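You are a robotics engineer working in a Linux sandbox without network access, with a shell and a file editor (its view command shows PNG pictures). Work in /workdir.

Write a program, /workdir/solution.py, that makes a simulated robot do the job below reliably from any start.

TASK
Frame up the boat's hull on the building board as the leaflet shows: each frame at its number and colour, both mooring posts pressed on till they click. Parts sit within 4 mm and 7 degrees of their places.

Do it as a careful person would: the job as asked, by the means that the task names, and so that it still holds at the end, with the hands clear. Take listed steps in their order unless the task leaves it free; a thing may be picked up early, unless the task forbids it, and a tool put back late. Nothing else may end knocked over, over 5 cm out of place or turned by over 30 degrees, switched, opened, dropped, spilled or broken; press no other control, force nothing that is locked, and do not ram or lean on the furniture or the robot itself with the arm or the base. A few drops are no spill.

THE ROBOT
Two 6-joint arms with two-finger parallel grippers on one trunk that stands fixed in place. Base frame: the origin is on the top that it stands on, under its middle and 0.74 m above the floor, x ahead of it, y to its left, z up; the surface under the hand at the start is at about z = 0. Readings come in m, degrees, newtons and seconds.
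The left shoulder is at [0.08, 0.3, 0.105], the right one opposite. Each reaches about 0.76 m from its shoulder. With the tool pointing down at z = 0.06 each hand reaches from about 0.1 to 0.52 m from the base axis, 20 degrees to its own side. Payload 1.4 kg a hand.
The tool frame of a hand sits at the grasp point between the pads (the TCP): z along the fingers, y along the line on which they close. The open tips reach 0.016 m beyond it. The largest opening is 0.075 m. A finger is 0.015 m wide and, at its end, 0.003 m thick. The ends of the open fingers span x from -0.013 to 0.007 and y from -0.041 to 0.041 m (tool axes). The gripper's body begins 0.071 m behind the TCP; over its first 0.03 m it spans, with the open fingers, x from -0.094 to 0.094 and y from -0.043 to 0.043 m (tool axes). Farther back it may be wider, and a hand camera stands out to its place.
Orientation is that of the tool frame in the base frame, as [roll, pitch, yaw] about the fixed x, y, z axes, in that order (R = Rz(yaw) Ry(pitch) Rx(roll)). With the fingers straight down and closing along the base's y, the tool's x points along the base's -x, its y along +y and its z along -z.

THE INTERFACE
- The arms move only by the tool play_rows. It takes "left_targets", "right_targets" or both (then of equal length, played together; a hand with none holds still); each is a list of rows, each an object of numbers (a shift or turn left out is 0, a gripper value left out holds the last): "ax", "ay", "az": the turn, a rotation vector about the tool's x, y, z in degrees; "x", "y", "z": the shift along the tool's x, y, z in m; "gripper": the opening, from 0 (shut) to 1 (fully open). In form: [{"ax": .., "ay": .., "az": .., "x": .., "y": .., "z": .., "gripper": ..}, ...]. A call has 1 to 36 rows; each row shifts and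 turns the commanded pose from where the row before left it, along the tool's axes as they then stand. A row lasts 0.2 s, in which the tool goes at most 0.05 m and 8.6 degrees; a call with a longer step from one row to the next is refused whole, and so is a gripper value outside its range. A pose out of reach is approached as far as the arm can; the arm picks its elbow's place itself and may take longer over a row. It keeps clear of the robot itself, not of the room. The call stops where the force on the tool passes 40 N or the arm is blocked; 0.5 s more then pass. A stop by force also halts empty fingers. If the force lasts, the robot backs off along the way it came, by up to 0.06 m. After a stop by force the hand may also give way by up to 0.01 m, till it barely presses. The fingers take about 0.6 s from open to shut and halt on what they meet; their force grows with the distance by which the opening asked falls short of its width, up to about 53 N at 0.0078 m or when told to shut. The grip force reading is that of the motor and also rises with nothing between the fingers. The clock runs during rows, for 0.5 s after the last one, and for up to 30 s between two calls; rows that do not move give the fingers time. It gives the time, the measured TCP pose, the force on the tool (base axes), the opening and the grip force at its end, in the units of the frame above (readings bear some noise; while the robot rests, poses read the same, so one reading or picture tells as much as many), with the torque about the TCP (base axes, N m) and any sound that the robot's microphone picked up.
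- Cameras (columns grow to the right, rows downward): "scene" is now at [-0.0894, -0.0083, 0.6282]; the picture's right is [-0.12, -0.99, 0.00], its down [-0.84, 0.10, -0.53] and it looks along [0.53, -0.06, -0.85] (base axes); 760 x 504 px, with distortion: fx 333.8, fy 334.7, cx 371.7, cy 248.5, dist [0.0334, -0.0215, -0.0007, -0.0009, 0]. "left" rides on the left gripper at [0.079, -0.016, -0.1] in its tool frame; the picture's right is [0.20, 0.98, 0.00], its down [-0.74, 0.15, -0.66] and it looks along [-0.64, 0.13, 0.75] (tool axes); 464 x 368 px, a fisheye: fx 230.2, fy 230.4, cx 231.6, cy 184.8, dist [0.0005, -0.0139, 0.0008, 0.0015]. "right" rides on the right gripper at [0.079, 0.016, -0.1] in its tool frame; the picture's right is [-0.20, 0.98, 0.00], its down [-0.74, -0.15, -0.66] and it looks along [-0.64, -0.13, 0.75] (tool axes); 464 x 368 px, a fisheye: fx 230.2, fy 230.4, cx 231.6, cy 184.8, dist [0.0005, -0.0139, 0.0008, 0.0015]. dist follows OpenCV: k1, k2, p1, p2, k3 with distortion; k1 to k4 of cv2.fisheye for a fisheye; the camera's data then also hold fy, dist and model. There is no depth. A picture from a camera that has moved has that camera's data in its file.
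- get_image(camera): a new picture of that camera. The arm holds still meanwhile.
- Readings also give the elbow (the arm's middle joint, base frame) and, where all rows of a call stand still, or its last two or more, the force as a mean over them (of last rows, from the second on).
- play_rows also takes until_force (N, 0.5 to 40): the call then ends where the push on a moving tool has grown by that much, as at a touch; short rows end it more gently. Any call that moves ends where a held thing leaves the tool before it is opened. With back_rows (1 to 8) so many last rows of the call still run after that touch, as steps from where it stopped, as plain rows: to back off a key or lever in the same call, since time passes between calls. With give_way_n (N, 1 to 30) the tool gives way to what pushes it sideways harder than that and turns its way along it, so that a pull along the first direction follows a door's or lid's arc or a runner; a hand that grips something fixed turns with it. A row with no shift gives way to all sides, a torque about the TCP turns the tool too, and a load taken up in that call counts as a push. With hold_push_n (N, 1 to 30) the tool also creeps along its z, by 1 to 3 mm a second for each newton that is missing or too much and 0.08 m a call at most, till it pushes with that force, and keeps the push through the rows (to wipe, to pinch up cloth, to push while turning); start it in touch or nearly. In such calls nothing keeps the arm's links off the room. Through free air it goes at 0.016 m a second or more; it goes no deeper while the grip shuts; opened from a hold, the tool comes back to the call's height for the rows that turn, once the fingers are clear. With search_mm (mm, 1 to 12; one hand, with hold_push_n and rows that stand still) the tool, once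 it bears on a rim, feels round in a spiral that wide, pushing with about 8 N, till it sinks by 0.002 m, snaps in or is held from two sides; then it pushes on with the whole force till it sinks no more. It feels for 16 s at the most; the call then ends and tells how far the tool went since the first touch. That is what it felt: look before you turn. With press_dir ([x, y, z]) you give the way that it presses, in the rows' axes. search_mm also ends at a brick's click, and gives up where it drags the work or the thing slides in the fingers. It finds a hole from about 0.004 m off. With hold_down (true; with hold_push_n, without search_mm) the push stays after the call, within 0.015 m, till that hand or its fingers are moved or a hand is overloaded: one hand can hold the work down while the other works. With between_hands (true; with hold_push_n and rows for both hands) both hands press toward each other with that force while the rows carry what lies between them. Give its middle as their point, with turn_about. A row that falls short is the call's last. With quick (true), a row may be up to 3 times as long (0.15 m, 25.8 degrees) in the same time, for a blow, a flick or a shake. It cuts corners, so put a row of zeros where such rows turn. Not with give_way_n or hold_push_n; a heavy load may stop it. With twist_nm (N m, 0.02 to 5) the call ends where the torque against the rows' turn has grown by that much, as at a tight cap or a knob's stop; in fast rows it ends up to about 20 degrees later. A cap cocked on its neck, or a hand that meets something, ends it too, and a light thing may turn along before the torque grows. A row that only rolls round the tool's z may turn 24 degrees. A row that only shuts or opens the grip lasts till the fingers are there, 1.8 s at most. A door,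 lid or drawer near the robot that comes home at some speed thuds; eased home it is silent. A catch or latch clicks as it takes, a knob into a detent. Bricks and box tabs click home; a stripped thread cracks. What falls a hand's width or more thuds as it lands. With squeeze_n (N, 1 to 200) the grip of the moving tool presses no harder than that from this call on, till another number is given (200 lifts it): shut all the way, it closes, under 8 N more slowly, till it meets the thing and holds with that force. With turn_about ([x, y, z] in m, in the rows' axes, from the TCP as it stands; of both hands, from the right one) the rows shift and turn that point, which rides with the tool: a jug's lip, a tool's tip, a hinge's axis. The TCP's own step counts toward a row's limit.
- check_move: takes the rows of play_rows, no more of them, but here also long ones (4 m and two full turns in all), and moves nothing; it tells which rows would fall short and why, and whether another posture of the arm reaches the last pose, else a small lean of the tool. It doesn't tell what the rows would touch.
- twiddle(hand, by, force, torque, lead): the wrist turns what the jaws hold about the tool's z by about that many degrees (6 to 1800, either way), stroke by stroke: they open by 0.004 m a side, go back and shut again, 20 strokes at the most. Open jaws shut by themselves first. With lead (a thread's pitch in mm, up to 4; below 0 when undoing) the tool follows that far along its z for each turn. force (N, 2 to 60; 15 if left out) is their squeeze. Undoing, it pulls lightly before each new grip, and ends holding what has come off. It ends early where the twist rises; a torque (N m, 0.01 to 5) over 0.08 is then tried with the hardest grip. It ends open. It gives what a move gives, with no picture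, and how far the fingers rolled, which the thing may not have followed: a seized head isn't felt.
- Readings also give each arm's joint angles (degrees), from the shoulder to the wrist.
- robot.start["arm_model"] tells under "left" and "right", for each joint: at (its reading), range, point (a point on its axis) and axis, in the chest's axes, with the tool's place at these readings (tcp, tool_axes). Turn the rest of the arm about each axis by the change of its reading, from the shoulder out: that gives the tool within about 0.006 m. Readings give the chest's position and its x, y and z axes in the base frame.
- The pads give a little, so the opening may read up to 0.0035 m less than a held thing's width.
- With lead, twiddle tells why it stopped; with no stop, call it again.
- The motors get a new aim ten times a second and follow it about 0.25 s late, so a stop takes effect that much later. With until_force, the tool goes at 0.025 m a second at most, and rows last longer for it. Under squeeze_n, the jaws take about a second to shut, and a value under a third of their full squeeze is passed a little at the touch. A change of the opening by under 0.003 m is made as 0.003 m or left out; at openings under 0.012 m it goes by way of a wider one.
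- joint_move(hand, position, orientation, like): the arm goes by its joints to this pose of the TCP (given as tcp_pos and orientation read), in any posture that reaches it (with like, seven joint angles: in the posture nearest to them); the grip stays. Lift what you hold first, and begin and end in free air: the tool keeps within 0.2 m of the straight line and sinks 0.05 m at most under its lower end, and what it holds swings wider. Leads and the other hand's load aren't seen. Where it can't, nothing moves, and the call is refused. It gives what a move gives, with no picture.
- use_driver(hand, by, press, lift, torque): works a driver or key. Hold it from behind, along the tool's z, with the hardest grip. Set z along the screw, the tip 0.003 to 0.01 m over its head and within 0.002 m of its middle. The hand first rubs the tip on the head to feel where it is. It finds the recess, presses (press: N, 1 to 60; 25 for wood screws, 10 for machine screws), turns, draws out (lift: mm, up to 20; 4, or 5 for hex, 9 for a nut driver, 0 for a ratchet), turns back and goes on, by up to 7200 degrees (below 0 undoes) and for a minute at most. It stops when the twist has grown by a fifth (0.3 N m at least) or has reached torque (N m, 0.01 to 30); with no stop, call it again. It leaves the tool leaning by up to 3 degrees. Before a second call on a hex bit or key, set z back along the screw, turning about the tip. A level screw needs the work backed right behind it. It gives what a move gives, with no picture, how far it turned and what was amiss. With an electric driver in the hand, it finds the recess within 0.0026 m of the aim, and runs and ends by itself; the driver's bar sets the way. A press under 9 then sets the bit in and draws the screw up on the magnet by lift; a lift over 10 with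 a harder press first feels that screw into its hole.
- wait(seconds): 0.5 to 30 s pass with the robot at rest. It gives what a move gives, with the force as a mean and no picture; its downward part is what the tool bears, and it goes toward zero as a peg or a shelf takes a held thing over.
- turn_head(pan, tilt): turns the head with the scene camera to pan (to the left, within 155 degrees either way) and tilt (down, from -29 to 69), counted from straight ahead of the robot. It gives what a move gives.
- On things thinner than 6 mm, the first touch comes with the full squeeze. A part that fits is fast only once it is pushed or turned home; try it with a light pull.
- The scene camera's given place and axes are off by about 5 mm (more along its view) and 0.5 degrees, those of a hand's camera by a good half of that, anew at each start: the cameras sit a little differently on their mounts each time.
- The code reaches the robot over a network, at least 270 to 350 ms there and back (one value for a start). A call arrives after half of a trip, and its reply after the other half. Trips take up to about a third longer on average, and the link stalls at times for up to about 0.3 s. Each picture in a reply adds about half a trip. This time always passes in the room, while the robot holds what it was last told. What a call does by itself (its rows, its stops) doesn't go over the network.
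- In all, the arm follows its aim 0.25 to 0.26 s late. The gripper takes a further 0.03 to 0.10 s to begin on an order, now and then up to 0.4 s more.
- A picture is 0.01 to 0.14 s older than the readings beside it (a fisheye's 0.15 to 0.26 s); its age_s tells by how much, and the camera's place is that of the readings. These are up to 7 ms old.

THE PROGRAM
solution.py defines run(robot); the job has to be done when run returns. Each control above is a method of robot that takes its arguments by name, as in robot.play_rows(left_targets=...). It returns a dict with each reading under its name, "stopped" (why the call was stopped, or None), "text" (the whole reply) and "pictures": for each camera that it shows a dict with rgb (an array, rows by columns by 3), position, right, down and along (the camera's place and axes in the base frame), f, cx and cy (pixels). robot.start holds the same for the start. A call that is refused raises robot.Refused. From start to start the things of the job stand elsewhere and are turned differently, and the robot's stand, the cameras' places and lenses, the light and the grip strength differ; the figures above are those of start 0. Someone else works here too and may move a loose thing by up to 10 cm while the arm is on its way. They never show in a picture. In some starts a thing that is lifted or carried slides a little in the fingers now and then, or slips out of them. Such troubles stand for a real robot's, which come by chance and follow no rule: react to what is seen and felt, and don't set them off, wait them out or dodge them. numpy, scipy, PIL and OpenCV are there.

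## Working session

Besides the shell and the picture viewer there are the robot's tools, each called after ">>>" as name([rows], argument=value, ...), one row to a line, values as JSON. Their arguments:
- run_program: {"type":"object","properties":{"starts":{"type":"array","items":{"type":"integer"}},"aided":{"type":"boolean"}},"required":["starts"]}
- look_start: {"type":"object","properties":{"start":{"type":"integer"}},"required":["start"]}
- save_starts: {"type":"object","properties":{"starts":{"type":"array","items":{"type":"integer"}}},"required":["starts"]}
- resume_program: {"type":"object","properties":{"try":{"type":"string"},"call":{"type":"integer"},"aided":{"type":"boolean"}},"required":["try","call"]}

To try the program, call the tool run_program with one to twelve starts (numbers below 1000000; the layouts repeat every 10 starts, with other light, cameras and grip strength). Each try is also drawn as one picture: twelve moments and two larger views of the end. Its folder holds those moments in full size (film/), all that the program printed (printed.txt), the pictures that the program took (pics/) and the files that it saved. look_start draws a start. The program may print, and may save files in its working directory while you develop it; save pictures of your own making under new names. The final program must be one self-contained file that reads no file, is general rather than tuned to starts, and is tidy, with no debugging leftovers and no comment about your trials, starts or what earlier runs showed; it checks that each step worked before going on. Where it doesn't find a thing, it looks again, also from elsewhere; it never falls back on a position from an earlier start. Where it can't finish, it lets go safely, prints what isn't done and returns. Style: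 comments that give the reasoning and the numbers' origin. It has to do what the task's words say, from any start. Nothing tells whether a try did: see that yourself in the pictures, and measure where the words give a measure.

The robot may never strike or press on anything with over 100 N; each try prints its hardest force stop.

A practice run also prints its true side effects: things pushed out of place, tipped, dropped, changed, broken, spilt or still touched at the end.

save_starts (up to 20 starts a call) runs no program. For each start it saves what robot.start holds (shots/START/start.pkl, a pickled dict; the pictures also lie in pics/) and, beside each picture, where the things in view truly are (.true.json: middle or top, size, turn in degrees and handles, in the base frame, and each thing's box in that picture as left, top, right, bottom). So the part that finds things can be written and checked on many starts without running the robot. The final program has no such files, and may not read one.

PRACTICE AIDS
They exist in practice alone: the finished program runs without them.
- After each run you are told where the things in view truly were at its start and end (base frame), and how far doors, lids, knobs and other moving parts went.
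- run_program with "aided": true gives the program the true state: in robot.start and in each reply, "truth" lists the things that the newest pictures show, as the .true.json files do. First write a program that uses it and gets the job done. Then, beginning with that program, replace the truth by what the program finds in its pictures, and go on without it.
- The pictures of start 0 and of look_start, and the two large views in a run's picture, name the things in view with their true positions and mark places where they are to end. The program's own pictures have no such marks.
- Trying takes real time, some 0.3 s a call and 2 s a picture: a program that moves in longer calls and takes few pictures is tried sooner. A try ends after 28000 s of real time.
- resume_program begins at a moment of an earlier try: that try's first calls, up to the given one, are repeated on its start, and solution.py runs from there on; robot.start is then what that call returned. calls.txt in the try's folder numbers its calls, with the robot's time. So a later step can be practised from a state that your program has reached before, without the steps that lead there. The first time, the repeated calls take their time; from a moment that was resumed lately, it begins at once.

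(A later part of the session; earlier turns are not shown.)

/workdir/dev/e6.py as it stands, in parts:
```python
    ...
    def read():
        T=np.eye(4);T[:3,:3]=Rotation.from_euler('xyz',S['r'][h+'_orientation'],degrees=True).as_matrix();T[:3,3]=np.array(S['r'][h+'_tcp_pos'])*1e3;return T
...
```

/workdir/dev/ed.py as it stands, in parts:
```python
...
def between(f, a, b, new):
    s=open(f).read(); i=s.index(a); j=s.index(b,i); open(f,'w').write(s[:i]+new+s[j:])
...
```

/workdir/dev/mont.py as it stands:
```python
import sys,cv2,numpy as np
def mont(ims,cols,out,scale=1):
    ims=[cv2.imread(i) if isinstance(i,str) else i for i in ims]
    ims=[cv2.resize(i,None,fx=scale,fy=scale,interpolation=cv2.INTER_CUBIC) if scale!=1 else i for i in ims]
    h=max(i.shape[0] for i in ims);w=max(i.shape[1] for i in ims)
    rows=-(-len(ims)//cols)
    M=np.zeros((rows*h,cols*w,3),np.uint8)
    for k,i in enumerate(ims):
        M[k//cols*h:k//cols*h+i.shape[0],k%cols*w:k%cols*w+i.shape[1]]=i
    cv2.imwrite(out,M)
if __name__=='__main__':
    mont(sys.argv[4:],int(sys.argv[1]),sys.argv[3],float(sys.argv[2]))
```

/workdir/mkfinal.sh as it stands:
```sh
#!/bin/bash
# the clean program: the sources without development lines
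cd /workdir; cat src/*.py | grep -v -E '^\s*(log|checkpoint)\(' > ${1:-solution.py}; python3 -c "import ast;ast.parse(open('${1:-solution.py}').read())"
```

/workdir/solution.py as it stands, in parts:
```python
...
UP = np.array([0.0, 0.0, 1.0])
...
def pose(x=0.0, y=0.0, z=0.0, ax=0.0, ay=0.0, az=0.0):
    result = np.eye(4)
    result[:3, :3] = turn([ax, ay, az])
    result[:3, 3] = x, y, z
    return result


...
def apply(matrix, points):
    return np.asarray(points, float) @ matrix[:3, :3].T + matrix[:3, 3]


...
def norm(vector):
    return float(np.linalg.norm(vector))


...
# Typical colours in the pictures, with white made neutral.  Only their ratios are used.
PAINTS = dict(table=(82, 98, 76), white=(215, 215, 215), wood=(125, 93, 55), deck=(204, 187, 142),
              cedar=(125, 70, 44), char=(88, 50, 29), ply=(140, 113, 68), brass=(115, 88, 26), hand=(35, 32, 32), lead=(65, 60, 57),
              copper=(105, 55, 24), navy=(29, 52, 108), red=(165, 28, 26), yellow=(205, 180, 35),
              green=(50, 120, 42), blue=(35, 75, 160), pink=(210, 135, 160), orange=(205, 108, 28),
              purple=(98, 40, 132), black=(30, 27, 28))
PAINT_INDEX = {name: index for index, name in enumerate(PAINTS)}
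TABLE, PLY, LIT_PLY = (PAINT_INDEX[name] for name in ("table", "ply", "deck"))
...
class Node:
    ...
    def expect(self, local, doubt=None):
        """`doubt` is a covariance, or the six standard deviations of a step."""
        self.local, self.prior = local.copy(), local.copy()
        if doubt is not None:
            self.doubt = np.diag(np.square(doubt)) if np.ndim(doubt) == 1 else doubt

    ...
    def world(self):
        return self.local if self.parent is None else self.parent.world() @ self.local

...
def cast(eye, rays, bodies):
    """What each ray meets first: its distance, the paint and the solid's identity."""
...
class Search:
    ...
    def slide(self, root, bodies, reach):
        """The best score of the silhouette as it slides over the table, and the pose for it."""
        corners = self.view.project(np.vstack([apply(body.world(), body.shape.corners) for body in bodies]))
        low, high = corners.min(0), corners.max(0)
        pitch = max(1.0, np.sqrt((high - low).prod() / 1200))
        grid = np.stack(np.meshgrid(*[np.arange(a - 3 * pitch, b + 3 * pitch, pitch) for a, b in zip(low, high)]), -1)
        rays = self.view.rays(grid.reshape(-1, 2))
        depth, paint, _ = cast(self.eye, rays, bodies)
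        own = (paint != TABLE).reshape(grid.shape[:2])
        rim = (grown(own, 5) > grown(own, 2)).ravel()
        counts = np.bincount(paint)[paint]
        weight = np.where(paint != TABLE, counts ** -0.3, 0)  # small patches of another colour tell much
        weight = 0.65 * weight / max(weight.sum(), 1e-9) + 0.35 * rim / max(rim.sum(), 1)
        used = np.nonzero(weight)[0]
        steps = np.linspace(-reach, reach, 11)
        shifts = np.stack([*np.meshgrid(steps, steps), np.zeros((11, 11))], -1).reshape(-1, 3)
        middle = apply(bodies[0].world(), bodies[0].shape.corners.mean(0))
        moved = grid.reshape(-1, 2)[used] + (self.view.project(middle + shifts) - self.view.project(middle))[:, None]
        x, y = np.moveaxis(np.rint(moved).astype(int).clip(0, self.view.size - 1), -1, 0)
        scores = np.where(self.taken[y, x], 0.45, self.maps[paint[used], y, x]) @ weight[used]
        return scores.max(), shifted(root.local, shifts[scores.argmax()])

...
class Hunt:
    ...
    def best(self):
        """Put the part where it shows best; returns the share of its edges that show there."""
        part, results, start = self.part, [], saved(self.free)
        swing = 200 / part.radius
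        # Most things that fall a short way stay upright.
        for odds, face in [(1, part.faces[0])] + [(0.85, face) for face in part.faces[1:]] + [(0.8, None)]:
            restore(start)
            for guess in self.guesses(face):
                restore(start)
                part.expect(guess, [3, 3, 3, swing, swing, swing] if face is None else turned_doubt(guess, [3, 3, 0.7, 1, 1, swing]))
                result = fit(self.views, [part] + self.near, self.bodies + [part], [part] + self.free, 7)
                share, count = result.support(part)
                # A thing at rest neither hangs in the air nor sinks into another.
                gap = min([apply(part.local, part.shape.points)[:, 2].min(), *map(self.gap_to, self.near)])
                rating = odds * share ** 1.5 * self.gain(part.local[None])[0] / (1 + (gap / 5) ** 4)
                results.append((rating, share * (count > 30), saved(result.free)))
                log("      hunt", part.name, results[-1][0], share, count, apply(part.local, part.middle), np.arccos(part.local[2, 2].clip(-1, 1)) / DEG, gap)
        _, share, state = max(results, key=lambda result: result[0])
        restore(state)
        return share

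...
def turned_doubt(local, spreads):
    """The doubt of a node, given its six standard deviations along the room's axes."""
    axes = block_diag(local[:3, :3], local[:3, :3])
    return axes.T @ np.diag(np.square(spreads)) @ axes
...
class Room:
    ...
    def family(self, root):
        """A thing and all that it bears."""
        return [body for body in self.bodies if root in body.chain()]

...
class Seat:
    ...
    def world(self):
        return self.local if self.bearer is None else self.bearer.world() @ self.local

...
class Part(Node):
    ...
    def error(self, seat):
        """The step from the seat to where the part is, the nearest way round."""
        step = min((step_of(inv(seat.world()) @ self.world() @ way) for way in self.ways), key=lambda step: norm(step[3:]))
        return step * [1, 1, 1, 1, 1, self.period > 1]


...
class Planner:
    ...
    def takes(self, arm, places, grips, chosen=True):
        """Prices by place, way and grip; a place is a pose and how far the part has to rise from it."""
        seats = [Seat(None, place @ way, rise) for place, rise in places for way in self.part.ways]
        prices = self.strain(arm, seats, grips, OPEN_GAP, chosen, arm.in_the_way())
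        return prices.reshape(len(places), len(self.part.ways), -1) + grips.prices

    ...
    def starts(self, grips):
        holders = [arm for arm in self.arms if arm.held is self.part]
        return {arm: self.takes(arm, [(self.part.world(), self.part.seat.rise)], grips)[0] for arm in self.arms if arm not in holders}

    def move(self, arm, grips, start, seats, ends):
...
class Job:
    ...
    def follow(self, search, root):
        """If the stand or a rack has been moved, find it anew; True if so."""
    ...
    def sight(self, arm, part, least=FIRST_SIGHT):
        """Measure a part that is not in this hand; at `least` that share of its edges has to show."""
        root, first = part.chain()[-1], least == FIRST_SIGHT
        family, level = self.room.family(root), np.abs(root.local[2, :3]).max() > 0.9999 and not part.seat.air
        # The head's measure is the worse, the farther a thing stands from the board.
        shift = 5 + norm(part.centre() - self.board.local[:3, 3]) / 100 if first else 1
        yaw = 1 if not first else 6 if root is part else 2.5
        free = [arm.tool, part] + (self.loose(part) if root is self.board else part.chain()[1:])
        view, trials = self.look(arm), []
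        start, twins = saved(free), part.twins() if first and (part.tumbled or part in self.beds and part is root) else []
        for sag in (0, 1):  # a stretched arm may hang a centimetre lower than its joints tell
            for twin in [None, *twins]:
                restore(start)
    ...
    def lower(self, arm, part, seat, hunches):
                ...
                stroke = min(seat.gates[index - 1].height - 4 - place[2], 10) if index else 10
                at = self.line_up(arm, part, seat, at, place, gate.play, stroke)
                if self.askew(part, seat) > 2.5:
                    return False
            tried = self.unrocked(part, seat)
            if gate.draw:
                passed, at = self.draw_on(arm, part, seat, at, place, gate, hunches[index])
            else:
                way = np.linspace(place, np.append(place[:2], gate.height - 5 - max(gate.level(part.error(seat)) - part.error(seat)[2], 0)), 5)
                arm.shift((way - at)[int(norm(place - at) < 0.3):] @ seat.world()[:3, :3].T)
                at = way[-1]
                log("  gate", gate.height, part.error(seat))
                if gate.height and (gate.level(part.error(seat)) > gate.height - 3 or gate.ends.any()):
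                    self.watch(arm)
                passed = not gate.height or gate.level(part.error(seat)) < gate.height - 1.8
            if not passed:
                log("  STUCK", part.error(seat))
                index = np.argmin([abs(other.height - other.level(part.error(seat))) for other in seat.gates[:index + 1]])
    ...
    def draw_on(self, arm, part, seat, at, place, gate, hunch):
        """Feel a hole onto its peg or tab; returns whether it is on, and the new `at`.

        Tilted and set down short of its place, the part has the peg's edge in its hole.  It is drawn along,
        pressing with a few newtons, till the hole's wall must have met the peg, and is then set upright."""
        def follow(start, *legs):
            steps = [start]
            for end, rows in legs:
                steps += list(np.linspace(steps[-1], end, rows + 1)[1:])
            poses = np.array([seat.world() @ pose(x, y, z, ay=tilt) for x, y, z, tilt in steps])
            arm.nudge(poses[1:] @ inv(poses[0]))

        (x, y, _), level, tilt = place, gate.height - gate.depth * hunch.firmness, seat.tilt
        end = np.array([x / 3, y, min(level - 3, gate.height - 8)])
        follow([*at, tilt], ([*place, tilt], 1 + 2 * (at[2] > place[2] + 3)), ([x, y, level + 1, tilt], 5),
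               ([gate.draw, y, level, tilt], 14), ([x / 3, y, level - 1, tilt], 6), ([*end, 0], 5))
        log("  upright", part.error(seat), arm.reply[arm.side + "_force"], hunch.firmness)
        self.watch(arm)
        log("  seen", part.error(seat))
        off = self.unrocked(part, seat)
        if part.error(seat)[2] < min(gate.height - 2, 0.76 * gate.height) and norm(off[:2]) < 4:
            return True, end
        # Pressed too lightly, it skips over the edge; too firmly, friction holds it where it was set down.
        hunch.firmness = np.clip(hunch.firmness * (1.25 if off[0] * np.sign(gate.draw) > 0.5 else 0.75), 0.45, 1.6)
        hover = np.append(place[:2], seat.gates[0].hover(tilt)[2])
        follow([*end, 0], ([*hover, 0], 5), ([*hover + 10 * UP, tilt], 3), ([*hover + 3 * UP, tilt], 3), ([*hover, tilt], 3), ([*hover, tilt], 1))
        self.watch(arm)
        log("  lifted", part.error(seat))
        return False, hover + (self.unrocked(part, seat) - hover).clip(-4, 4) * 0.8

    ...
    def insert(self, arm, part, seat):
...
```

```bash
cd /workdir && sed -i 's/for f in glob.glob(.\*.pkl.):os.remove(f)/for f in glob.glob("*.pkl"):os.remove(f)/' dev/replay.py; for a in "036_start70 92 9" "036_start70 580 17" "036_start76 173 9"; do echo == $a; python3 dev/replay.py $a | grep -E "hunt|HUNT|diverged|CRASH|Error" | cut -c1-110 | tail -7; done
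```

```text
== 036_start70 92 9
195 #100 L45       hunt frame 8 9.15 0.17 90 [100.6 -350.5 30.1] 0.35 -0.00
195 #100 L46       hunt frame 8 -4.02 0.76 25 [297.4 -272.8 97.4] 0.17 -1.07
195 #100 L47       hunt frame 8 25.88 0.31 232 [244.1 -419.8 42.5] 89.47 -1.98
195 #100 L48       hunt frame 8 6.04 0.30 209 [243.9 -422.3 23.8] 89.13 -2.00
195 #100 L49       hunt frame 8 275.46 0.90 213 [238.3 -420.0 39.6] 52.04 -1.99
195 #100 L50       hunt frame 8 267.14 0.90 215 [238.1 -420.3 39.5] 51.87 -1.99
195 #100 L50 HUNT frame 8 3 0.90 [238.3 -420.0 39.6] 52.04
== 036_start70 580 17
1496 #596 L318       hunt frame 4 66.75 0.09 228 [310.4 -87.1 30.2] 0.50 -0.00
1496 #596 L319       hunt frame 4 85.12 0.11 226 [300.9 -96.7 30.1] 0.55 -0.14
1496 #596 L320       hunt frame 4 145.38 0.15 188 [294.6 -88.7 2.1] 90.00 -0.44
1496 #596 L321       hunt frame 4 522.72 0.43 263 [338.4 -180.8 9.1] 92.65 -3.17
1496 #596 L322       hunt frame 4 228.42 0.18 233 [299.3 -105.5 39.5] 99.00 1.26
1496 #596 L323       hunt frame 4 370.23 0.25 206 [297.6 -104.0 28.6] 57.39 -2.12
1496 #596 L323 HUNT frame 4 3 0.43 [338.4 -180.8 9.1] 92.65
== 036_start76 173 9
403 #181 L74       hunt frame 8 20.87 0.31 87 [104.0 -344.9 30.0] 0.26 -0.07
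403 #181 L75       hunt frame 8 -16.27 0.71 35 [290.2 -238.1 81.8] 0.10 -0.26
403 #181 L76       hunt frame 8 26.38 0.25 69 [65.8 -369.5 2.1] 89.99 -0.07
403 #181 L77       hunt frame 8 6.68 0.33 261 [220.6 -397.2 55.9] 93.72 -1.95
403 #181 L78       hunt frame 8 322.58 0.89 221 [216.5 -396.5 38.7] 52.79 -1.98
403 #181 L79       hunt frame 8 314.62 0.88 225 [217.0 -396.6 38.7] 53.03 -1.99
403 #181 L79 HUNT frame 8 3 0.89 [216.5 -396.5 38.7] 52.79
```

```bash
cd /workdir && python3 - <<'E'
import sys;sys.path.insert(0,'/workdir/dev');from ed import *
s=open(A).read()
if not s.startswith('"""'):
    open(A,'w').write('''"""Frames up the model boat's hull: the keel, eight frames, three beds, two stringers, two decks and two posts.

The head finds the kit on the table.  The arms' readings are too coarse for slots with half a millimetre
of play, so the hand cameras measure every part before it is taken, on its way down and once it is let go.
A part that has slipped, or been moved, is looked for and picked up again."""

'''+s)
E
./mkfinal.sh; python3 - <<'E'
import ast,collections,re
src=open('/workdir/solution.py').read();t=ast.parse(src)
names=collections.Counter(re.findall(r'\w+',re.sub(r'#.*','',src)))
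for n in ast.walk(t):
    if isinstance(n,(ast.FunctionDef,ast.ClassDef)) and names[n.name]<2 and not n.name.startswith('__'): print('unused def',n.name)
    if isinstance(n,ast.FunctionDef):
        st={x.id for x in ast.walk(n) if isinstance(x,ast.Name) and isinstance(x.ctx,ast.Store)}|{a.arg for a in n.args.args}
        ld={x.id for x in ast.walk(n) if isinstance(x,ast.Name) and isinstance(x.ctx,ast.Load)}
        u=st-ld-{'_','self'}
        if u: print('unused var',n.name,u)
    if isinstance(n,ast.Attribute) and isinstance(n.ctx,ast.Store) and names[n.attr]<2: print('unused attr',n.attr)
for n in t.body:
    if isinstance(n,ast.Assign):
        for x in ast.walk(n):
            if isinstance(x,ast.Name) and isinstance(x.ctx,ast.Store) and names[x.id]<2: print('unused const',x.id)
import builtins
defined={x.id for x in ast.walk(t) if isinstance(x,ast.Name) and isinstance(x.ctx,ast.Store)}|{a.arg for x in ast.walk(t) if isinstance(x,ast.arguments) for a in x.args+[y for y in (x.vararg,x.kwarg) if y]}|{x.name for x in ast.walk(t) if isinstance(x,(ast.FunctionDef,ast.ClassDef,ast.ExceptHandler))}|{(a.asname or a.name) for x in ast.walk(t) if isinstance(x,(ast.Import,ast.ImportFrom)) for a in x.names}|set(dir(builtins))
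print('undefined',{x.id for x in ast.walk(t) if isinstance(x,ast.Name)}-defined)
L=src.split('\n');print(len(L),'lines; long:',[(i+1,len(l)) for i,l in enumerate(L) if len(l)>132])
E
grep -n -i -E "trial|start [0-9]|run [0-9]|earlier|debug|log\(" solution.py | head -20; sed -n '/def seek/,/def follow/p;/def hunt(self/,/# ---- close/p;/def find_a_way/,$p' solution.py
```

```text
unused def run
unused var slide {'depth'}
undefined set()
2231 lines; long: [(886, 133), (1366, 133), (1452, 134), (1756, 138), (1945, 143), (1985, 146)]
85:PAINT_LOG = np.log(np.array(list(PAINTS.values())) + 10.0)
321:    seen = np.log(one + 10) - np.log(other + 10)
651:        logs = np.log(view.smooth + 10)
821:            self.layers.append((depth, np.log((search.maps[own] + 0.1) / (explained + 0.1))))
1766:        view, trials = self.look(arm), []
1777:                trials.append((merit(result.sets, free) / max(len(result.which), 1), result, saved(free)))
1778:            _, result, state = max(trials, key=lambda trial: trial[0])
    def seek(self, part):
        """Look for a part that has fallen or been moved, alone or with what bears it; True if it is found."""
        root, fell, hunted = part.chain()[-1], part.fell, []
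        known = [part.centre(), apply(part.last_seat.world(), part.middle)] if part.last_seat else []

        def hunt(place):
            hunted.append(place[:2])
            return all(norm(place[:2] - other) > 45 for other in hunted[:-1]) and self.hunt(part, place)

        if (fell or root is self.board) and hunt(known[0]):
            return True
        for pan in PANS:
            search = self.overview(pan)
            if root in (self.stand, *self.racks) and pan == PANS[0] and self.follow(search, root):
                part.rest_in(part.last_seat, part.doubt)
                return True
            self.room.bodies = [body for body in self.room.bodies if body is not part]
            search.claim(self.room.bodies)
            # Found where a close look has just missed it, the part does not stand as the head takes it to.
            if part.paint != "ply" and not fell and self.find_on_table(search, part):
                if not known or norm(part.centre() - known[0]) > 10:
                    self.room.set_clutter(search.clutter())
                    return True
            news = search.news(LIT_PLY if part.paint == "ply" else PAINT_INDEX[part.paint], self.old_clutter)
            likeliest, *others = search.patches(news, part.radius, 5, 3)
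            if any(map(hunt, [*known[:1], likeliest, *known[1:], *others])):
                return True
        part.fell = False  # so that the head's own finds count next time
        return False

    def follow(self, search, root):
    def hunt(self, part, place):
        """Look closely round a place for a part that may lie any way; True if it is found."""
        self.room.bodies = [body for body in self.room.bodies if body is not part]
        part.lose(fell=True)
        last, seats = part.local, [seat for seat in (part.last_seat, *self.vacant(part, part.homes)) if seat]
        for enough in (0.75, 0.66):  # a doubtful find is looked at once more, from nearer by
            place = place * (1 - UP) + 30 * UP
            views = self.views_of(place)
            hunt = views and Hunt(views, part, self.room.bodies, place, seats)
            share, place = hunt.best() if hunt else 0, part.centre()
            if not 0.45 < share < enough:
                break
        if share < enough:
            part.local = last
            return False
        bearer = hunt.bearer()
        local = part.local if bearer is None else inv(bearer.world()) @ part.local
        part.rest_in(Seat(bearer, local, 20 if bearer is None else 66 if part in self.frames else 50), [1.5] * 3 + [2] * 3)
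        self.room.bodies.append(part)
        for home in part.homes:
            if part not in self.posts and self.seated(part, home):
                self.leave_in(part, home)
        return True

    # ---- close looks
    def find_a_way(self, parts):
        """None of the parts can be taken as things stand."""
        for arm in self.arms:
            if arm.held:
                return self.set_down(arm)
        for part in parts:
            move = part.seat and part.tumbled and Planner(self.room, self.arms, part, part.homes, part.grips).by_dragging()
            if move:
                self.last = part
                return self.drag(part, move)
        for part in sorted(parts, key=lambda part: part.seat is not None):
            if part.seat:
                part.lose(fell=True)
            if self.seek(part):
                return
        raise Mishap(f"the {parts[0].name} is nowhere to be seen")

    def clock(self):
        return max(arm.reply["time"] for arm in self.arms)

    def persist(self, action, tries, finished):
        """Repeat an action, backing off after each mishap, till it has had its effect."""
        deadline = self.clock() + PATIENCE
        for attempt in itertools.takewhile(lambda _: self.clock() < deadline, range(tries)):
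            try:
                if self.upset and self.busy:
                    self.back_off(self.busy)
                self.upset = False
                action(attempt)
            except (Mishap, self.robot.Refused) as mishap:
                print(f"Trouble: {mishap}.")
                self.upset = True
            if not self.upset and finished():
                return True
        return False

    def prepare(self, attempt):
        self.survey(PANS[attempt])
        for arm in self.arms:
            self.calibrate(arm)

    def clear_hands(self, _):
        for arm in sorted(self.arms, key=lambda arm: not arm.held):
            if arm.held:
                self.set_down(arm)
            self.park(arm)

    def build(self):
        if not self.persist(self.prepare, len(PANS), lambda: True):
            return
        for group in self.steps:
            while parts := [part for part in group if not part.done]:
                if not self.persist(lambda _: self.advance(parts), 16, lambda: any(part.done for part in parts)):
                    return


def run(robot):
    job = Job(robot)
    job.build()
    job.persist(job.clear_hands, 3, lambda: True)
    missing = [part.name for part in job.parts if not part.done]
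    print("Not done: " + ", ".join(missing) if missing else "The hull is framed up and both posts have clicked.")
```

```bash
cd /workdir && for n in 886 1366 1452 1756 1945 1985; do sed -n ${n}p solution.py; done; python3 - <<'E'
import sys;sys.path.insert(0,'/workdir/dev');from ed import *
sub(F,'        depth, paint, _ = cast(self.eye, rays, bodies)\n','        paint = cast(self.eye, rays, bodies)[1]\n')
sub(F,'''                part.expect(guess, [3, 3, 3, swing, swing, swing] if face is None else turned_doubt(guess, [3, 3, 0.7, 1, 1, swing]))
''','''                part.expect(guess, [3] * 3 + [swing] * 3 if face is None else turned_doubt(guess, [3, 3, 0.7, 1, 1, swing]))
''')
sub(I,'''            except (Mishap, self.robot.Refused) as mishap:''','''            except (Mishap, self.robot.Refused, ValueError) as mishap:  # the last: a fit or a plan with nothing to go on''')
sub(I,'''                way = np.linspace(place, np.append(place[:2], gate.height - 5 - max(gate.level(part.error(seat)) - part.error(seat)[2], 0)), 5)
''','''                raised = max(gate.level(part.error(seat)) - part.error(seat)[2], 0)
                way = np.linspace(place, np.append(place[:2], gate.height - 5 - raised), 5)
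''')
sub(I,'''        follow([*end, 0], ([*hover, 0], 5), ([*hover + 10 * UP, tilt], 3), ([*hover + 3 * UP, tilt], 3), ([*hover, tilt], 3), ([*hover, tilt], 1))
''','''        follow([*end, 0], ([*hover, 0], 5), ([*hover + 10 * UP, tilt], 3), ([*hover + 3 * UP, tilt], 3),
               ([*hover, tilt], 3), ([*hover, tilt], 1))
''')
sub(I,'''        family, level = self.room.family(root), np.abs(root.local[2, :3]).max() > 0.9999 and not part.seat.air
''','''        family = self.room.family(root)
        level = np.abs(root.local[2, :3]).max() > 0.9999 and not part.seat.air
''')
E
./mkfinal.sh; awk 'length>131{print NR": "$0}' solution.py
```

```text
                part.expect(guess, [3, 3, 3, swing, swing, swing] if face is None else turned_doubt(guess, [3, 3, 0.7, 1, 1, swing]))
    for name, paint, x, side in (("servo bed", "navy", -40, 26), ("motor bed", "copper", 0, 32), ("ballast saddle", "lead", 40, 24)):
        return {arm: self.takes(arm, [(self.part.world(), self.part.seat.rise)], grips)[0] for arm in self.arms if arm not in holders}
        return [other for other in [self.keel] + self.frames * (part not in self.frames) + self.decks if other.done and other is not part]
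                way = np.linspace(place, np.append(place[:2], gate.height - 5 - max(gate.level(part.error(seat)) - part.error(seat)[2], 0)), 5)
        follow([*end, 0], ([*hover, 0], 5), ([*hover + 10 * UP, tilt], 3), ([*hover + 3 * UP, tilt], 3), ([*hover, tilt], 3), ([*hover, tilt], 1))
79:               cedar=(125, 70, 44), char=(88, 50, 29), ply=(140, 113, 68), brass=(115, 88, 26), hand=(35, 32, 32), lead=(65, 60, 57),
864:             nearby = [seat.world() @ pose(*step) for seat in self.seats if norm(apply(seat.world(), part.middle) - self.place) < 150
942:         outline = [(7.3, levels[k] + 0.3), (far[k] - 0.5, levels[k] + 0.3), (far[k + 1] - 0.5, levels[k + 1]), (7.3, levels[k + 1])]
1366:     for name, paint, x, side in (("servo bed", "navy", -40, 26), ("motor bed", "copper", 0, 32), ("ballast saddle", "lead", 40, 24)):
1452:         return {arm: self.takes(arm, [(self.part.world(), self.part.seat.rise)], grips)[0] for arm in self.arms if arm not in holders}
1756:         return [other for other in [self.keel] + self.frames * (part not in self.frames) + self.decks if other.done and other is not part]
1784:         shown = share >= (min(least, 0.47) if part.tumbled and part is not root else least) and whole >= least - 0.1 and count >= 12
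```

```bash
cd /workdir && python3 - <<'E'
import sys;sys.path.insert(0,'/workdir/dev');from ed import *
between(B,'PAINTS = dict(','PAINT_INDEX =','''PAINTS = dict(table=(82, 98, 76), white=(215, 215, 215), wood=(125, 93, 55), deck=(204, 187, 142),
              cedar=(125, 70, 44), char=(88, 50, 29), ply=(140, 113, 68), brass=(115, 88, 26),
              hand=(35, 32, 32), lead=(65, 60, 57), copper=(105, 55, 24), navy=(29, 52, 108),
              red=(165, 28, 26), yellow=(205, 180, 35), green=(50, 120, 42), blue=(35, 75, 160),
              pink=(210, 135, 160), orange=(205, 108, 28), purple=(98, 40, 132), black=(30, 27, 28))
''')
sub(F,'''            nearby = [seat.world() @ pose(*step) for seat in self.seats if norm(apply(seat.world(), part.middle) - self.place) < 150
                      for step in (self.rng.normal(size=(800, 3, 6)) * spreads).reshape(-1, 6)]
''','''            seats = [seat.world() for seat in self.seats if norm(apply(seat.world(), part.middle) - self.place) < 150]
            nearby = [seat @ pose(*step) for seat in seats for step in np.vstack(self.rng.normal(size=(800, 3, 6)) * spreads)]
''')
sub(G,'''        outline = [(7.3, levels[k] + 0.3), (far[k] - 0.5, levels[k] + 0.3), (far[k + 1] - 0.5, levels[k + 1]), (7.3, levels[k + 1])]
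''','''        ahead, behind = levels[k] + 0.3, levels[k + 1]
        outline = [(7.3, ahead), (far[k] - 0.5, ahead), (far[k + 1] - 0.5, behind), (7.3, behind)]
''')
sub(H,'''("motor bed", "copper", 0, 32), ("ballast saddle", "lead", 40, 24)):''','''("motor bed", "copper", 0, 32),
                                 ("ballast saddle", "lead", 40, 24)):''')
sub(H,'''        holders = [arm for arm in self.arms if arm.held is self.part]
        return {arm: self.takes(arm, [(self.part.world(), self.part.seat.rise)], grips)[0] for arm in self.arms if arm not in holders}
''','''        place = (self.part.world(), self.part.seat.rise)
        return {arm: self.takes(arm, [place], grips)[0] for arm in self.arms if arm.held is not self.part}
''')
sub(I,'''        return [other for other in [self.keel] + self.frames * (part not in self.frames) + self.decks if other.done and other is not part]
''','''        others = [self.keel] + self.frames * (part not in self.frames) + self.decks
        return [other for other in others if other.done and other is not part]
''')
sub(I,'''        shown = share >= (min(least, 0.47) if part.tumbled and part is not root else least) and whole >= least - 0.1 and count >= 12
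''','''        needed = min(least, 0.47) if part.tumbled and part is not root else least
        shown = share >= needed and whole >= least - 0.1 and count >= 12
''')
E
./mkfinal.sh; python3 -c "import solution"; cp solution.py tmp/final_037.py; rm -rf tmp/src_037; cp -r src tmp/src_037
```

```text
(no output)
```

>>> run_program(starts=[104,109])

```text
start 104: the program ran to its end; ended at 1753 s after 728 calls; force stops 0; side effects: none; picture: runs/037_start104/film.png
truly, at the start (base frame, m): plywood keel middle [0.274, 0.208, 0.049], turned -90.0 degrees; hull frame middle [0.182, -0.176, 0.04], turned -96.0 degrees; hull frame middle [0.228, -0.181, 0.04], turned -96.0 degrees; hull frame middle [0.274, -0.186, 0.04], turned -96.0 degrees; hull frame middle [0.32, -0.191, 0.04], turned -96.0 degrees; hull frame middle [0.278, -0.333, 0.04], turned -87.0 degrees; hull frame middle [0.324, -0.331, 0.04], turned -87.0 degrees; hull frame middle [0.369, -0.329, 0.04], turned -87.0 degrees; hull frame middle [0.415, -0.326, 0.04], turned -87.0 degrees; motor bed middle [0.3, -0.508, 0.016], turned -77.0 degrees; servo bed middle [0.356, -0.45, 0.016], turned -111.0 degrees; ballast saddle middle [0.515, -0.454, 0.012], turned -84.0 degrees; deck stringer middle [0.195, 0.211, 0.023], turned -90.0 degrees; deck stringer middle [0.235, 0.205, 0.023], turned -90.0 degrees; pointed foredeck middle [0.614, -0.318, 0.008], turned -91.0 degrees; rounded afterdeck middle [0.493, 0.331, 0.008], turned -125.0 degrees
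truly, at the end (base frame, m): plywood keel middle [0.489, -0.009, 0.059], turned -90.0 degrees; hull frame middle [0.489, -0.02, 0.054], turned 0.0 degrees; hull frame middle [0.489, 0.14, 0.054], turned -1.0 degrees; hull frame middle [0.489, -0.1, 0.054], turned 180.0 degrees; hull frame middle [0.489, 0.02, 0.054], turned 180.0 degrees; hull frame middle [0.489, 0.1, 0.054], turned -2.0 degrees; hull frame middle [0.489, -0.14, 0.054], turned 0.0 degrees; hull frame middle [0.489, 0.06, 0.054], turned 4.0 degrees; hull frame middle [0.489, -0.06, 0.054], turned -1.0 degrees; motor bed middle [0.3, -0.508, 0.016], turned -77.0 degrees; servo bed middle [0.356, -0.45, 0.016], turned -111.0 degrees; ballast saddle middle [0.515, -0.454, 0.012], turned -84.0 degrees; deck stringer middle [0.195, 0.211, 0.023], turned -90.0 degrees; deck stringer middle [0.235, 0.205, 0.023], turned -90.0 degrees; pointed foredeck middle [0.614, -0.318, 0.008], turned -91.0 degrees; rounded afterdeck middle [0.493, 0.331, 0.008], turned -125.0 degrees
Trouble: the frame 3 is not where it was seen.
Trouble: the frame 3 is nowhere to be seen.
Trouble: the frame 3 is nowhere to be seen.
Trouble: the frame 3 is nowhere to be seen.
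Trouble: the frame 3 is nowhere to be seen.
Not done: frame 3, servo bed, motor bed, ballast saddle, first stringer, second stringer, afterdeck, foredeck, first post, second post

start 109: the program ran to its end; ended at 1370 s after 677 calls; force stops 0; side effects: none; picture: runs/037_start109/film.png
truly, at the start (base frame, m): plywood keel middle [0.257, 0.219, 0.049], turned -78.0 degrees; hull frame middle [0.152, -0.141, 0.04], turned -103.0 degrees; hull frame middle [0.197, -0.152, 0.04], turned -103.0 degrees; hull frame middle [0.241, -0.162, 0.04], turned -103.0 degrees; hull frame middle [0.286, -0.173, 0.04], turned -103.0 degrees; hull frame middle [0.187, -0.345, 0.04], turned -87.0 degrees; hull frame middle [0.233, -0.343, 0.04], turned -87.0 degrees; hull frame middle [0.278, -0.341, 0.04], turned -87.0 degrees; hull frame middle [0.324, -0.339, 0.04], turned -87.0 degrees; motor bed middle [0.34, -0.478, 0.016], turned -60.0 degrees; servo bed middle [0.417, -0.413, 0.016], turned -112.0 degrees; ballast saddle middle [0.458, -0.479, 0.012], turned -94.0 degrees; deck stringer middle [0.179, 0.206, 0.023], turned -78.0 degrees; deck stringer middle [0.22, 0.208, 0.023], turned -78.0 degrees; pointed foredeck middle [0.506, -0.311, 0.008], turned -80.0 degrees; rounded afterdeck middle [0.528, 0.299, 0.008], turned -119.0 degrees
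truly, at the end (base frame, m): plywood keel middle [0.489, -0.009, 0.059], turned -90.0 degrees; hull frame middle [0.489, -0.02, 0.054], turned 0.0 degrees; hull frame middle [0.489, 0.14, 0.054], turned 0.0 degrees; hull frame middle [0.489, -0.1, 0.054], turned 179.0 degrees; hull frame middle [0.489, 0.02, 0.054], turned 0.0 degrees; hull frame middle [0.489, 0.1, 0.054], turned -1.0 degrees; hull frame middle [0.489, -0.14, 0.054], turned 2.0 degrees; hull frame middle [0.489, 0.06, 0.054], turned 0.0 degrees; hull frame middle [0.489, -0.06, 0.054], turned 0.0 degrees; motor bed middle [0.489, 0.0, 0.062], turned -90.0 degrees; servo bed middle [0.489, 0.042, 0.061], turned -90.0 degrees; ballast saddle middle [0.489, -0.04, 0.058], turned 90.0 degrees; deck stringer middle [0.513, 0.0, 0.079], turned -90.0 degrees; deck stringer middle [0.465, -0.002, 0.079], turned -90.0 degrees; pointed foredeck middle [0.489, -0.154, 0.092], turned -91.0 degrees; rounded afterdeck middle [0.489, 0.145, 0.092], turned -89.0 degrees
Trouble: the motor bed slipped out of the fingers.
Trouble: the afterdeck is not where it was seen.
The hull is framed up and both posts have clicked.
```

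```bash
cd /workdir; ls -la --time-style=full-iso runs/037_start104/ runs/037_start109 | awk '{print $7,$9}' | head -20; cat runs/037_start104/printed.txt | head; head -3 runs/037_start104/calls.txt; ls runs/037_start104/pics | wc -l; grep -n -m3 "turn_head" runs/037_start104/calls.txt; uptime; ps aux --sort=-%cpu | head -4 | cut -c1-150
```

```text
 
 
11:23:19.098030384 .
10:44:09.505931282 ..
00:00:00.000000000 calls.txt
11:23:19.042030382 film
00:00:00.000000000 film.png
11:22:01.654301857 pics
11:22:20.192026496 printed.txt
10:44:06.936232533 solution.py
 
 
 
11:19:38.366021074 .
10:44:09.505931282 ..
00:00:00.000000000 calls.txt
11:19:38.306021071 film
00:00:00.000000000 film.png
11:18:14.408606208 pics
11:18:18.910387278 printed.txt
Trouble: the frame 3 is not where it was seen.
Trouble: the frame 3 is nowhere to be seen.
Trouble: the frame 3 is nowhere to be seen.
Trouble: the frame 3 is nowhere to be seen.
Trouble: the frame 3 is nowhere to be seen.
Not done: frame 3, servo bed, motor bed, ballast saddle, first stringer, second stringer, afterdeck, foredeck, first post, second post
1 7.3 s play_rows
2 12.6 s play_rows
3 13.9 s turn_head
540
3:3 13.9 s turn_head
190:190 390.9 s turn_head
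221:221 475.5 s turn_head
 11:23:51 up 19:50,  0 users,  load average: 0.16, 0.20, 0.18
USER       PID %CPU %MEM    VSZ   RSS TTY      STAT START   TIME COMMAND
root         1  0.3  0.3  67204 14444 ?        S<Ll Dec25   4:20 /process_api --firecracker-init --addr 0.0.0.0:2024 --max-ws-buffer-size 32768 --bloc
root     11439  0.2  0.0      0     0 ?        I    10:37   0:06 [kdamond.0]
```

```bash
cd /workdir && python3 - <<'E'
import glob,os,time,collections
R=collections.defaultdict(list)
for d in sorted(glob.glob('runs/0*')):
    try:
        ps=sorted(glob.glob(d+'/pics/*.png'),key=os.path.getmtime); ts=[os.path.getmtime(p) for p in ps if os.path.getmtime(p)>1e9]
        a=os.path.getmtime(d+'/solution.py'); e=os.path.getmtime(d+'/film'); sim=float(open(d+'/calls.txt').read().strip().split('\n')[-1].split()[1])
        R[d[5:8]].append((a,e,sim))
    except Exception as x: pass
for k,v in R.items():
    if len(v)>=4 or k>'033':
        t0=min(a for a,_,_ in v); print(k,time.strftime('%H:%M',time.gmtime(t0)),' '.join(f'{(a-t0)/60:.0f}-{(e-t0)/60:.0f}({s:.0f})' for a,e,s in v))
E
sed -n 170,192p runs/037_start104/calls.txt | tr '\n' ';'; ls runs/037_start104/pics | sed -n '130,160p' | grep png | tr '\n' ' '
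```

```text
011 16:47 1-2(28) 0-1(30) 0-1(30) 1-2(30) 1-2(29) 2-2(28) 2-3(28) 0-1(28) 0-1(29) 1-2(30)
020 18:42 0-19(635) 0-29(963) 0-6(203) 0-23(784)
030 23:45 0-31(1156) 0-34(1332) 0-2(32) 0-27(1088) 1-11(586) 0-11(590) 0-12(664) 0-13(690)
031 00:53 1-41(1340) 0-51(1601) 0-40(1272) 1-38(1206) 0-39(1238) 1-41(1291) 0-43(1382) 1-39(1278)
034 03:06 0-21(1081) 0-21(1170) 0-23(1310) 0-21(1144)
035 03:33 0-66(3212) 0-78(4332) 0-110(4782) 0-86(4403) 0-65(3128) 0-59(3435)
036 05:40 0-296(14221) 0-44(1944) 0-183(9984) 0-64(3062)
037 10:44 0-39(1753) 0-36(1370)
170 336.5 s play_rows;171 338.3 s play_rows;172 339.6 s play_rows;173 341.1 s play_rows;174 342.9 s play_rows;175 343.2 s get_image;176 345.0 s play_rows;177 348.0 s play_rows;178 354.7 s play_rows;179 357.4 s play_rows;180 361.3 s play_rows;181 361.6 s get_image;182 364.1 s play_rows;183 364.4 s get_image;184 366.8 s play_rows;185 367.2 s get_image;186 369.6 s play_rows;187 369.9 s get_image;188 387.8 s play_rows;189 389.5 s play_rows;190 390.9 s turn_head;191 391.2 s get_image;192 394.1 s play_rows;220_left.png 222_left.png 227_scene.png 232_right.png 234_right.png 236_right.png 238_right.png 241_right.png 243_right.png 245_right.png 247_right.png 250_right.png 252_right.png 254_right.png 256_right.png 261_scene.png 
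```

```bash
cd /workdir && ls runs/037_start104/pics | grep png | awk -F_ '$1>=165&&$1<=200' | tr '\n' ' '; cd dev; python3 - <<'E'
import glob,cv2,numpy as np
from mont import mont
fs=[f for f in sorted(glob.glob('/workdir/runs/037_start104/pics/*.png')) if 172<=int(f.split('/')[-1].split('_')[0])<=203 and 'scene' not in f]
ims=[]
for f in fs[:9]:
    im=cv2.imread(f);im=(255*(im/255)**0.8).astype(np.uint8);cv2.putText(im,f.split('/')[-1],(5,20),0,0.6,(0,255,255),2);ims.append(im)
mont(ims,3,'/workdir/tmp/a.png',1.1)
E
```

```text
170_right.png 172_right.png 176_right.png 182_right.png 184_right.png 187_right.png 189_right.png 194_right.png 197_right.png 199_right.png 
```

View /workdir/tmp/a.png

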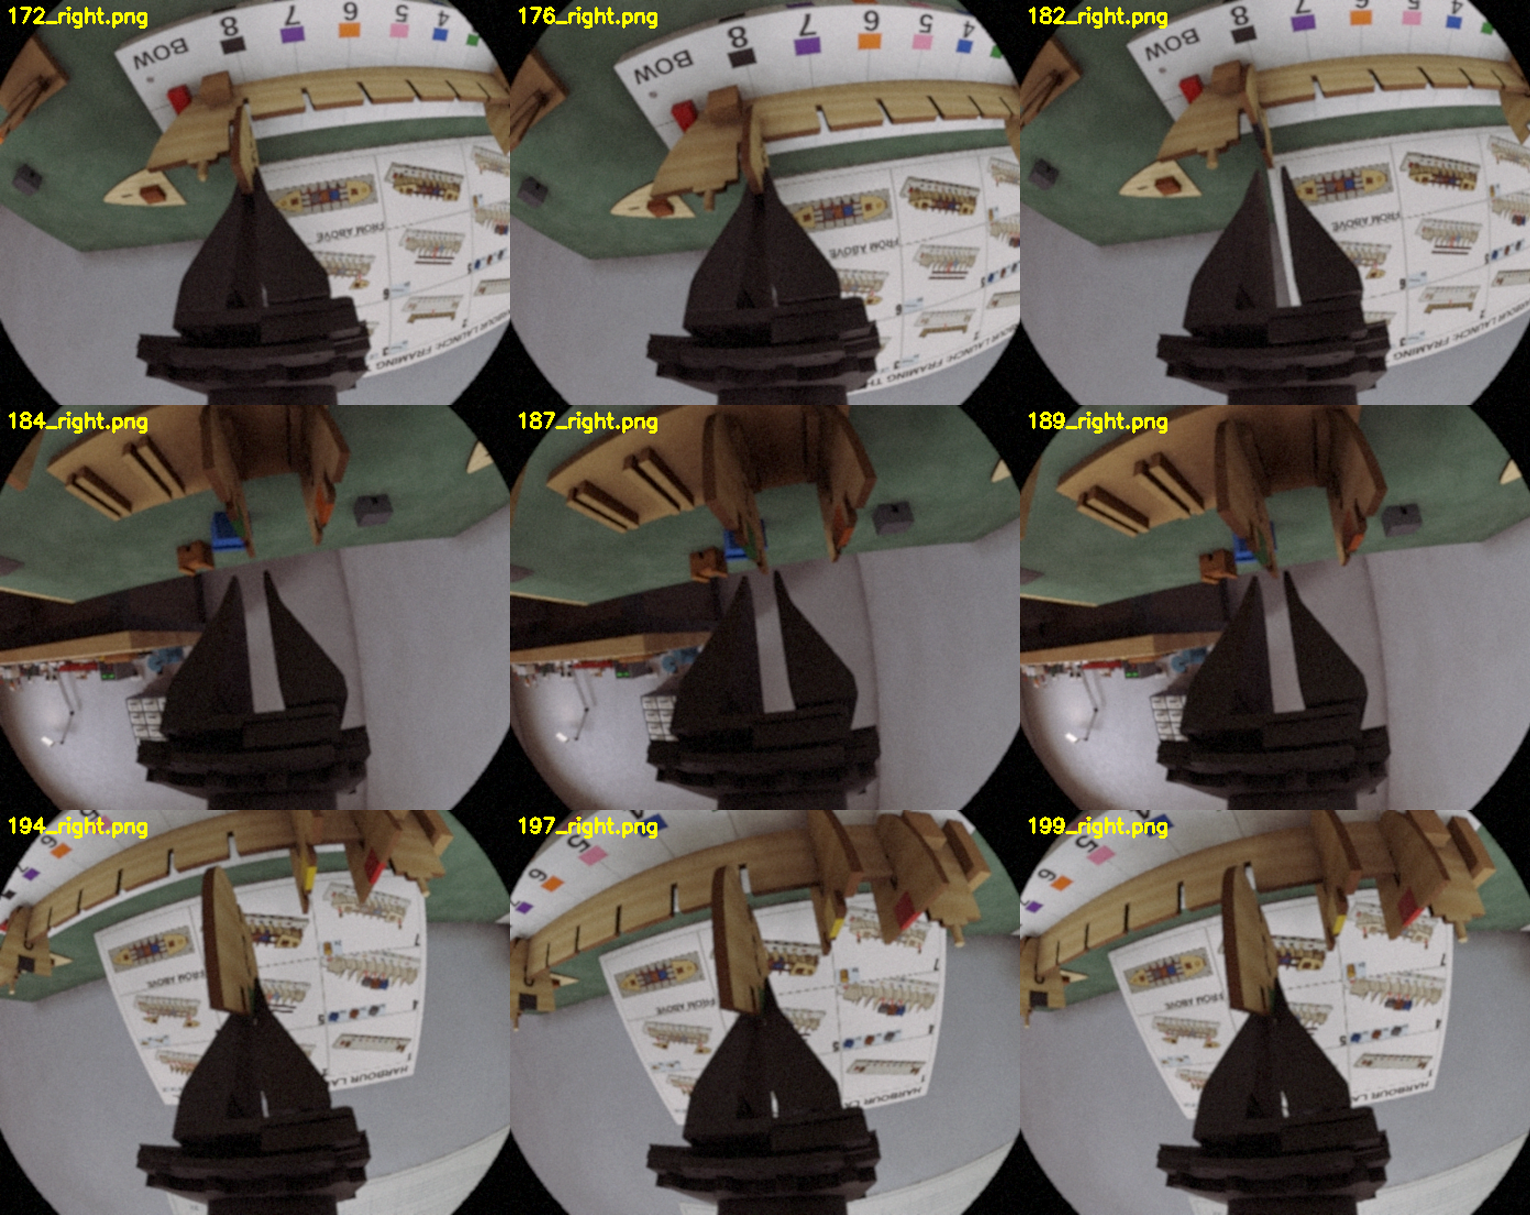

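```bash
cd /workdir && ls runs/037_start104/pics | grep png | awk -F_ '$1>=200&&$1<=232' | tr '\n' ' '; cat runs/037_start104/pics/199_right.json | cut -c1-600; ls runs/037_start104; cd dev; python3 - <<'E'
import glob,cv2,numpy as np
from mont import mont
fs=[f for f in sorted(glob.glob('/workdir/runs/037_start104/pics/*.png')) if 200<=int(f.split('/')[-1].split('_')[0])<=226 and 'scene' not in f]
ims=[]
for f in fs[-9:]:
    im=cv2.imread(f);im=(255*(im/255)**0.7).astype(np.uint8);cv2.putText(im,f.split('/')[-1],(5,20),0,0.6,(0,255,255),2);ims.append(im)
mont(ims,3,'/workdir/tmp/a.png',1.1)
E
```

```text
202_right.png 209_right.png 216_left.png 218_left.png 220_left.png 222_left.png 227_scene.png 232_right.png {"position": [0.3717, 0.0725, 0.132], "right": [0.0964, 0.9906, 0.0971], "down": [0.0359, -0.101, 0.9943], "along": [0.9947, -0.0924, -0.0453], "f": 230.2, "cx": 231.6, "cy": 184.8, "fy": 230.4, "dist": [0.0005, -0.0139, 0.0008, 0.0015], "model": "fisheye", "age_s": 0.224}
calls.txt
film
film.png
pics
printed.txt
solution.py
```

View /workdir/tmp/a.png

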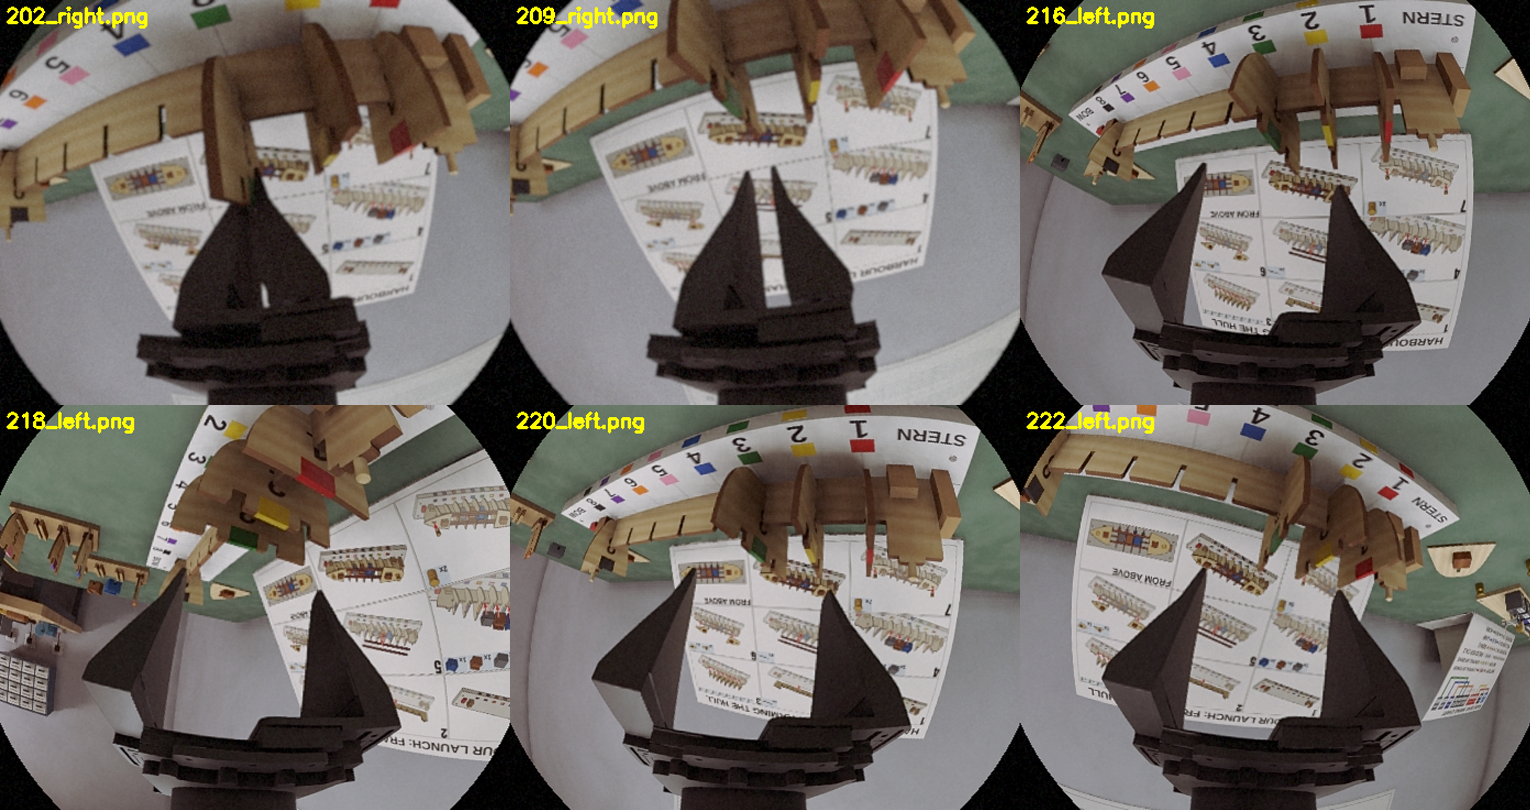

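>>> save_starts(starts=[104])

```text
shots/104: start.pkl, pics/000_scene.true.json, pics/000_right.true.json, pics/000_left.true.json
```

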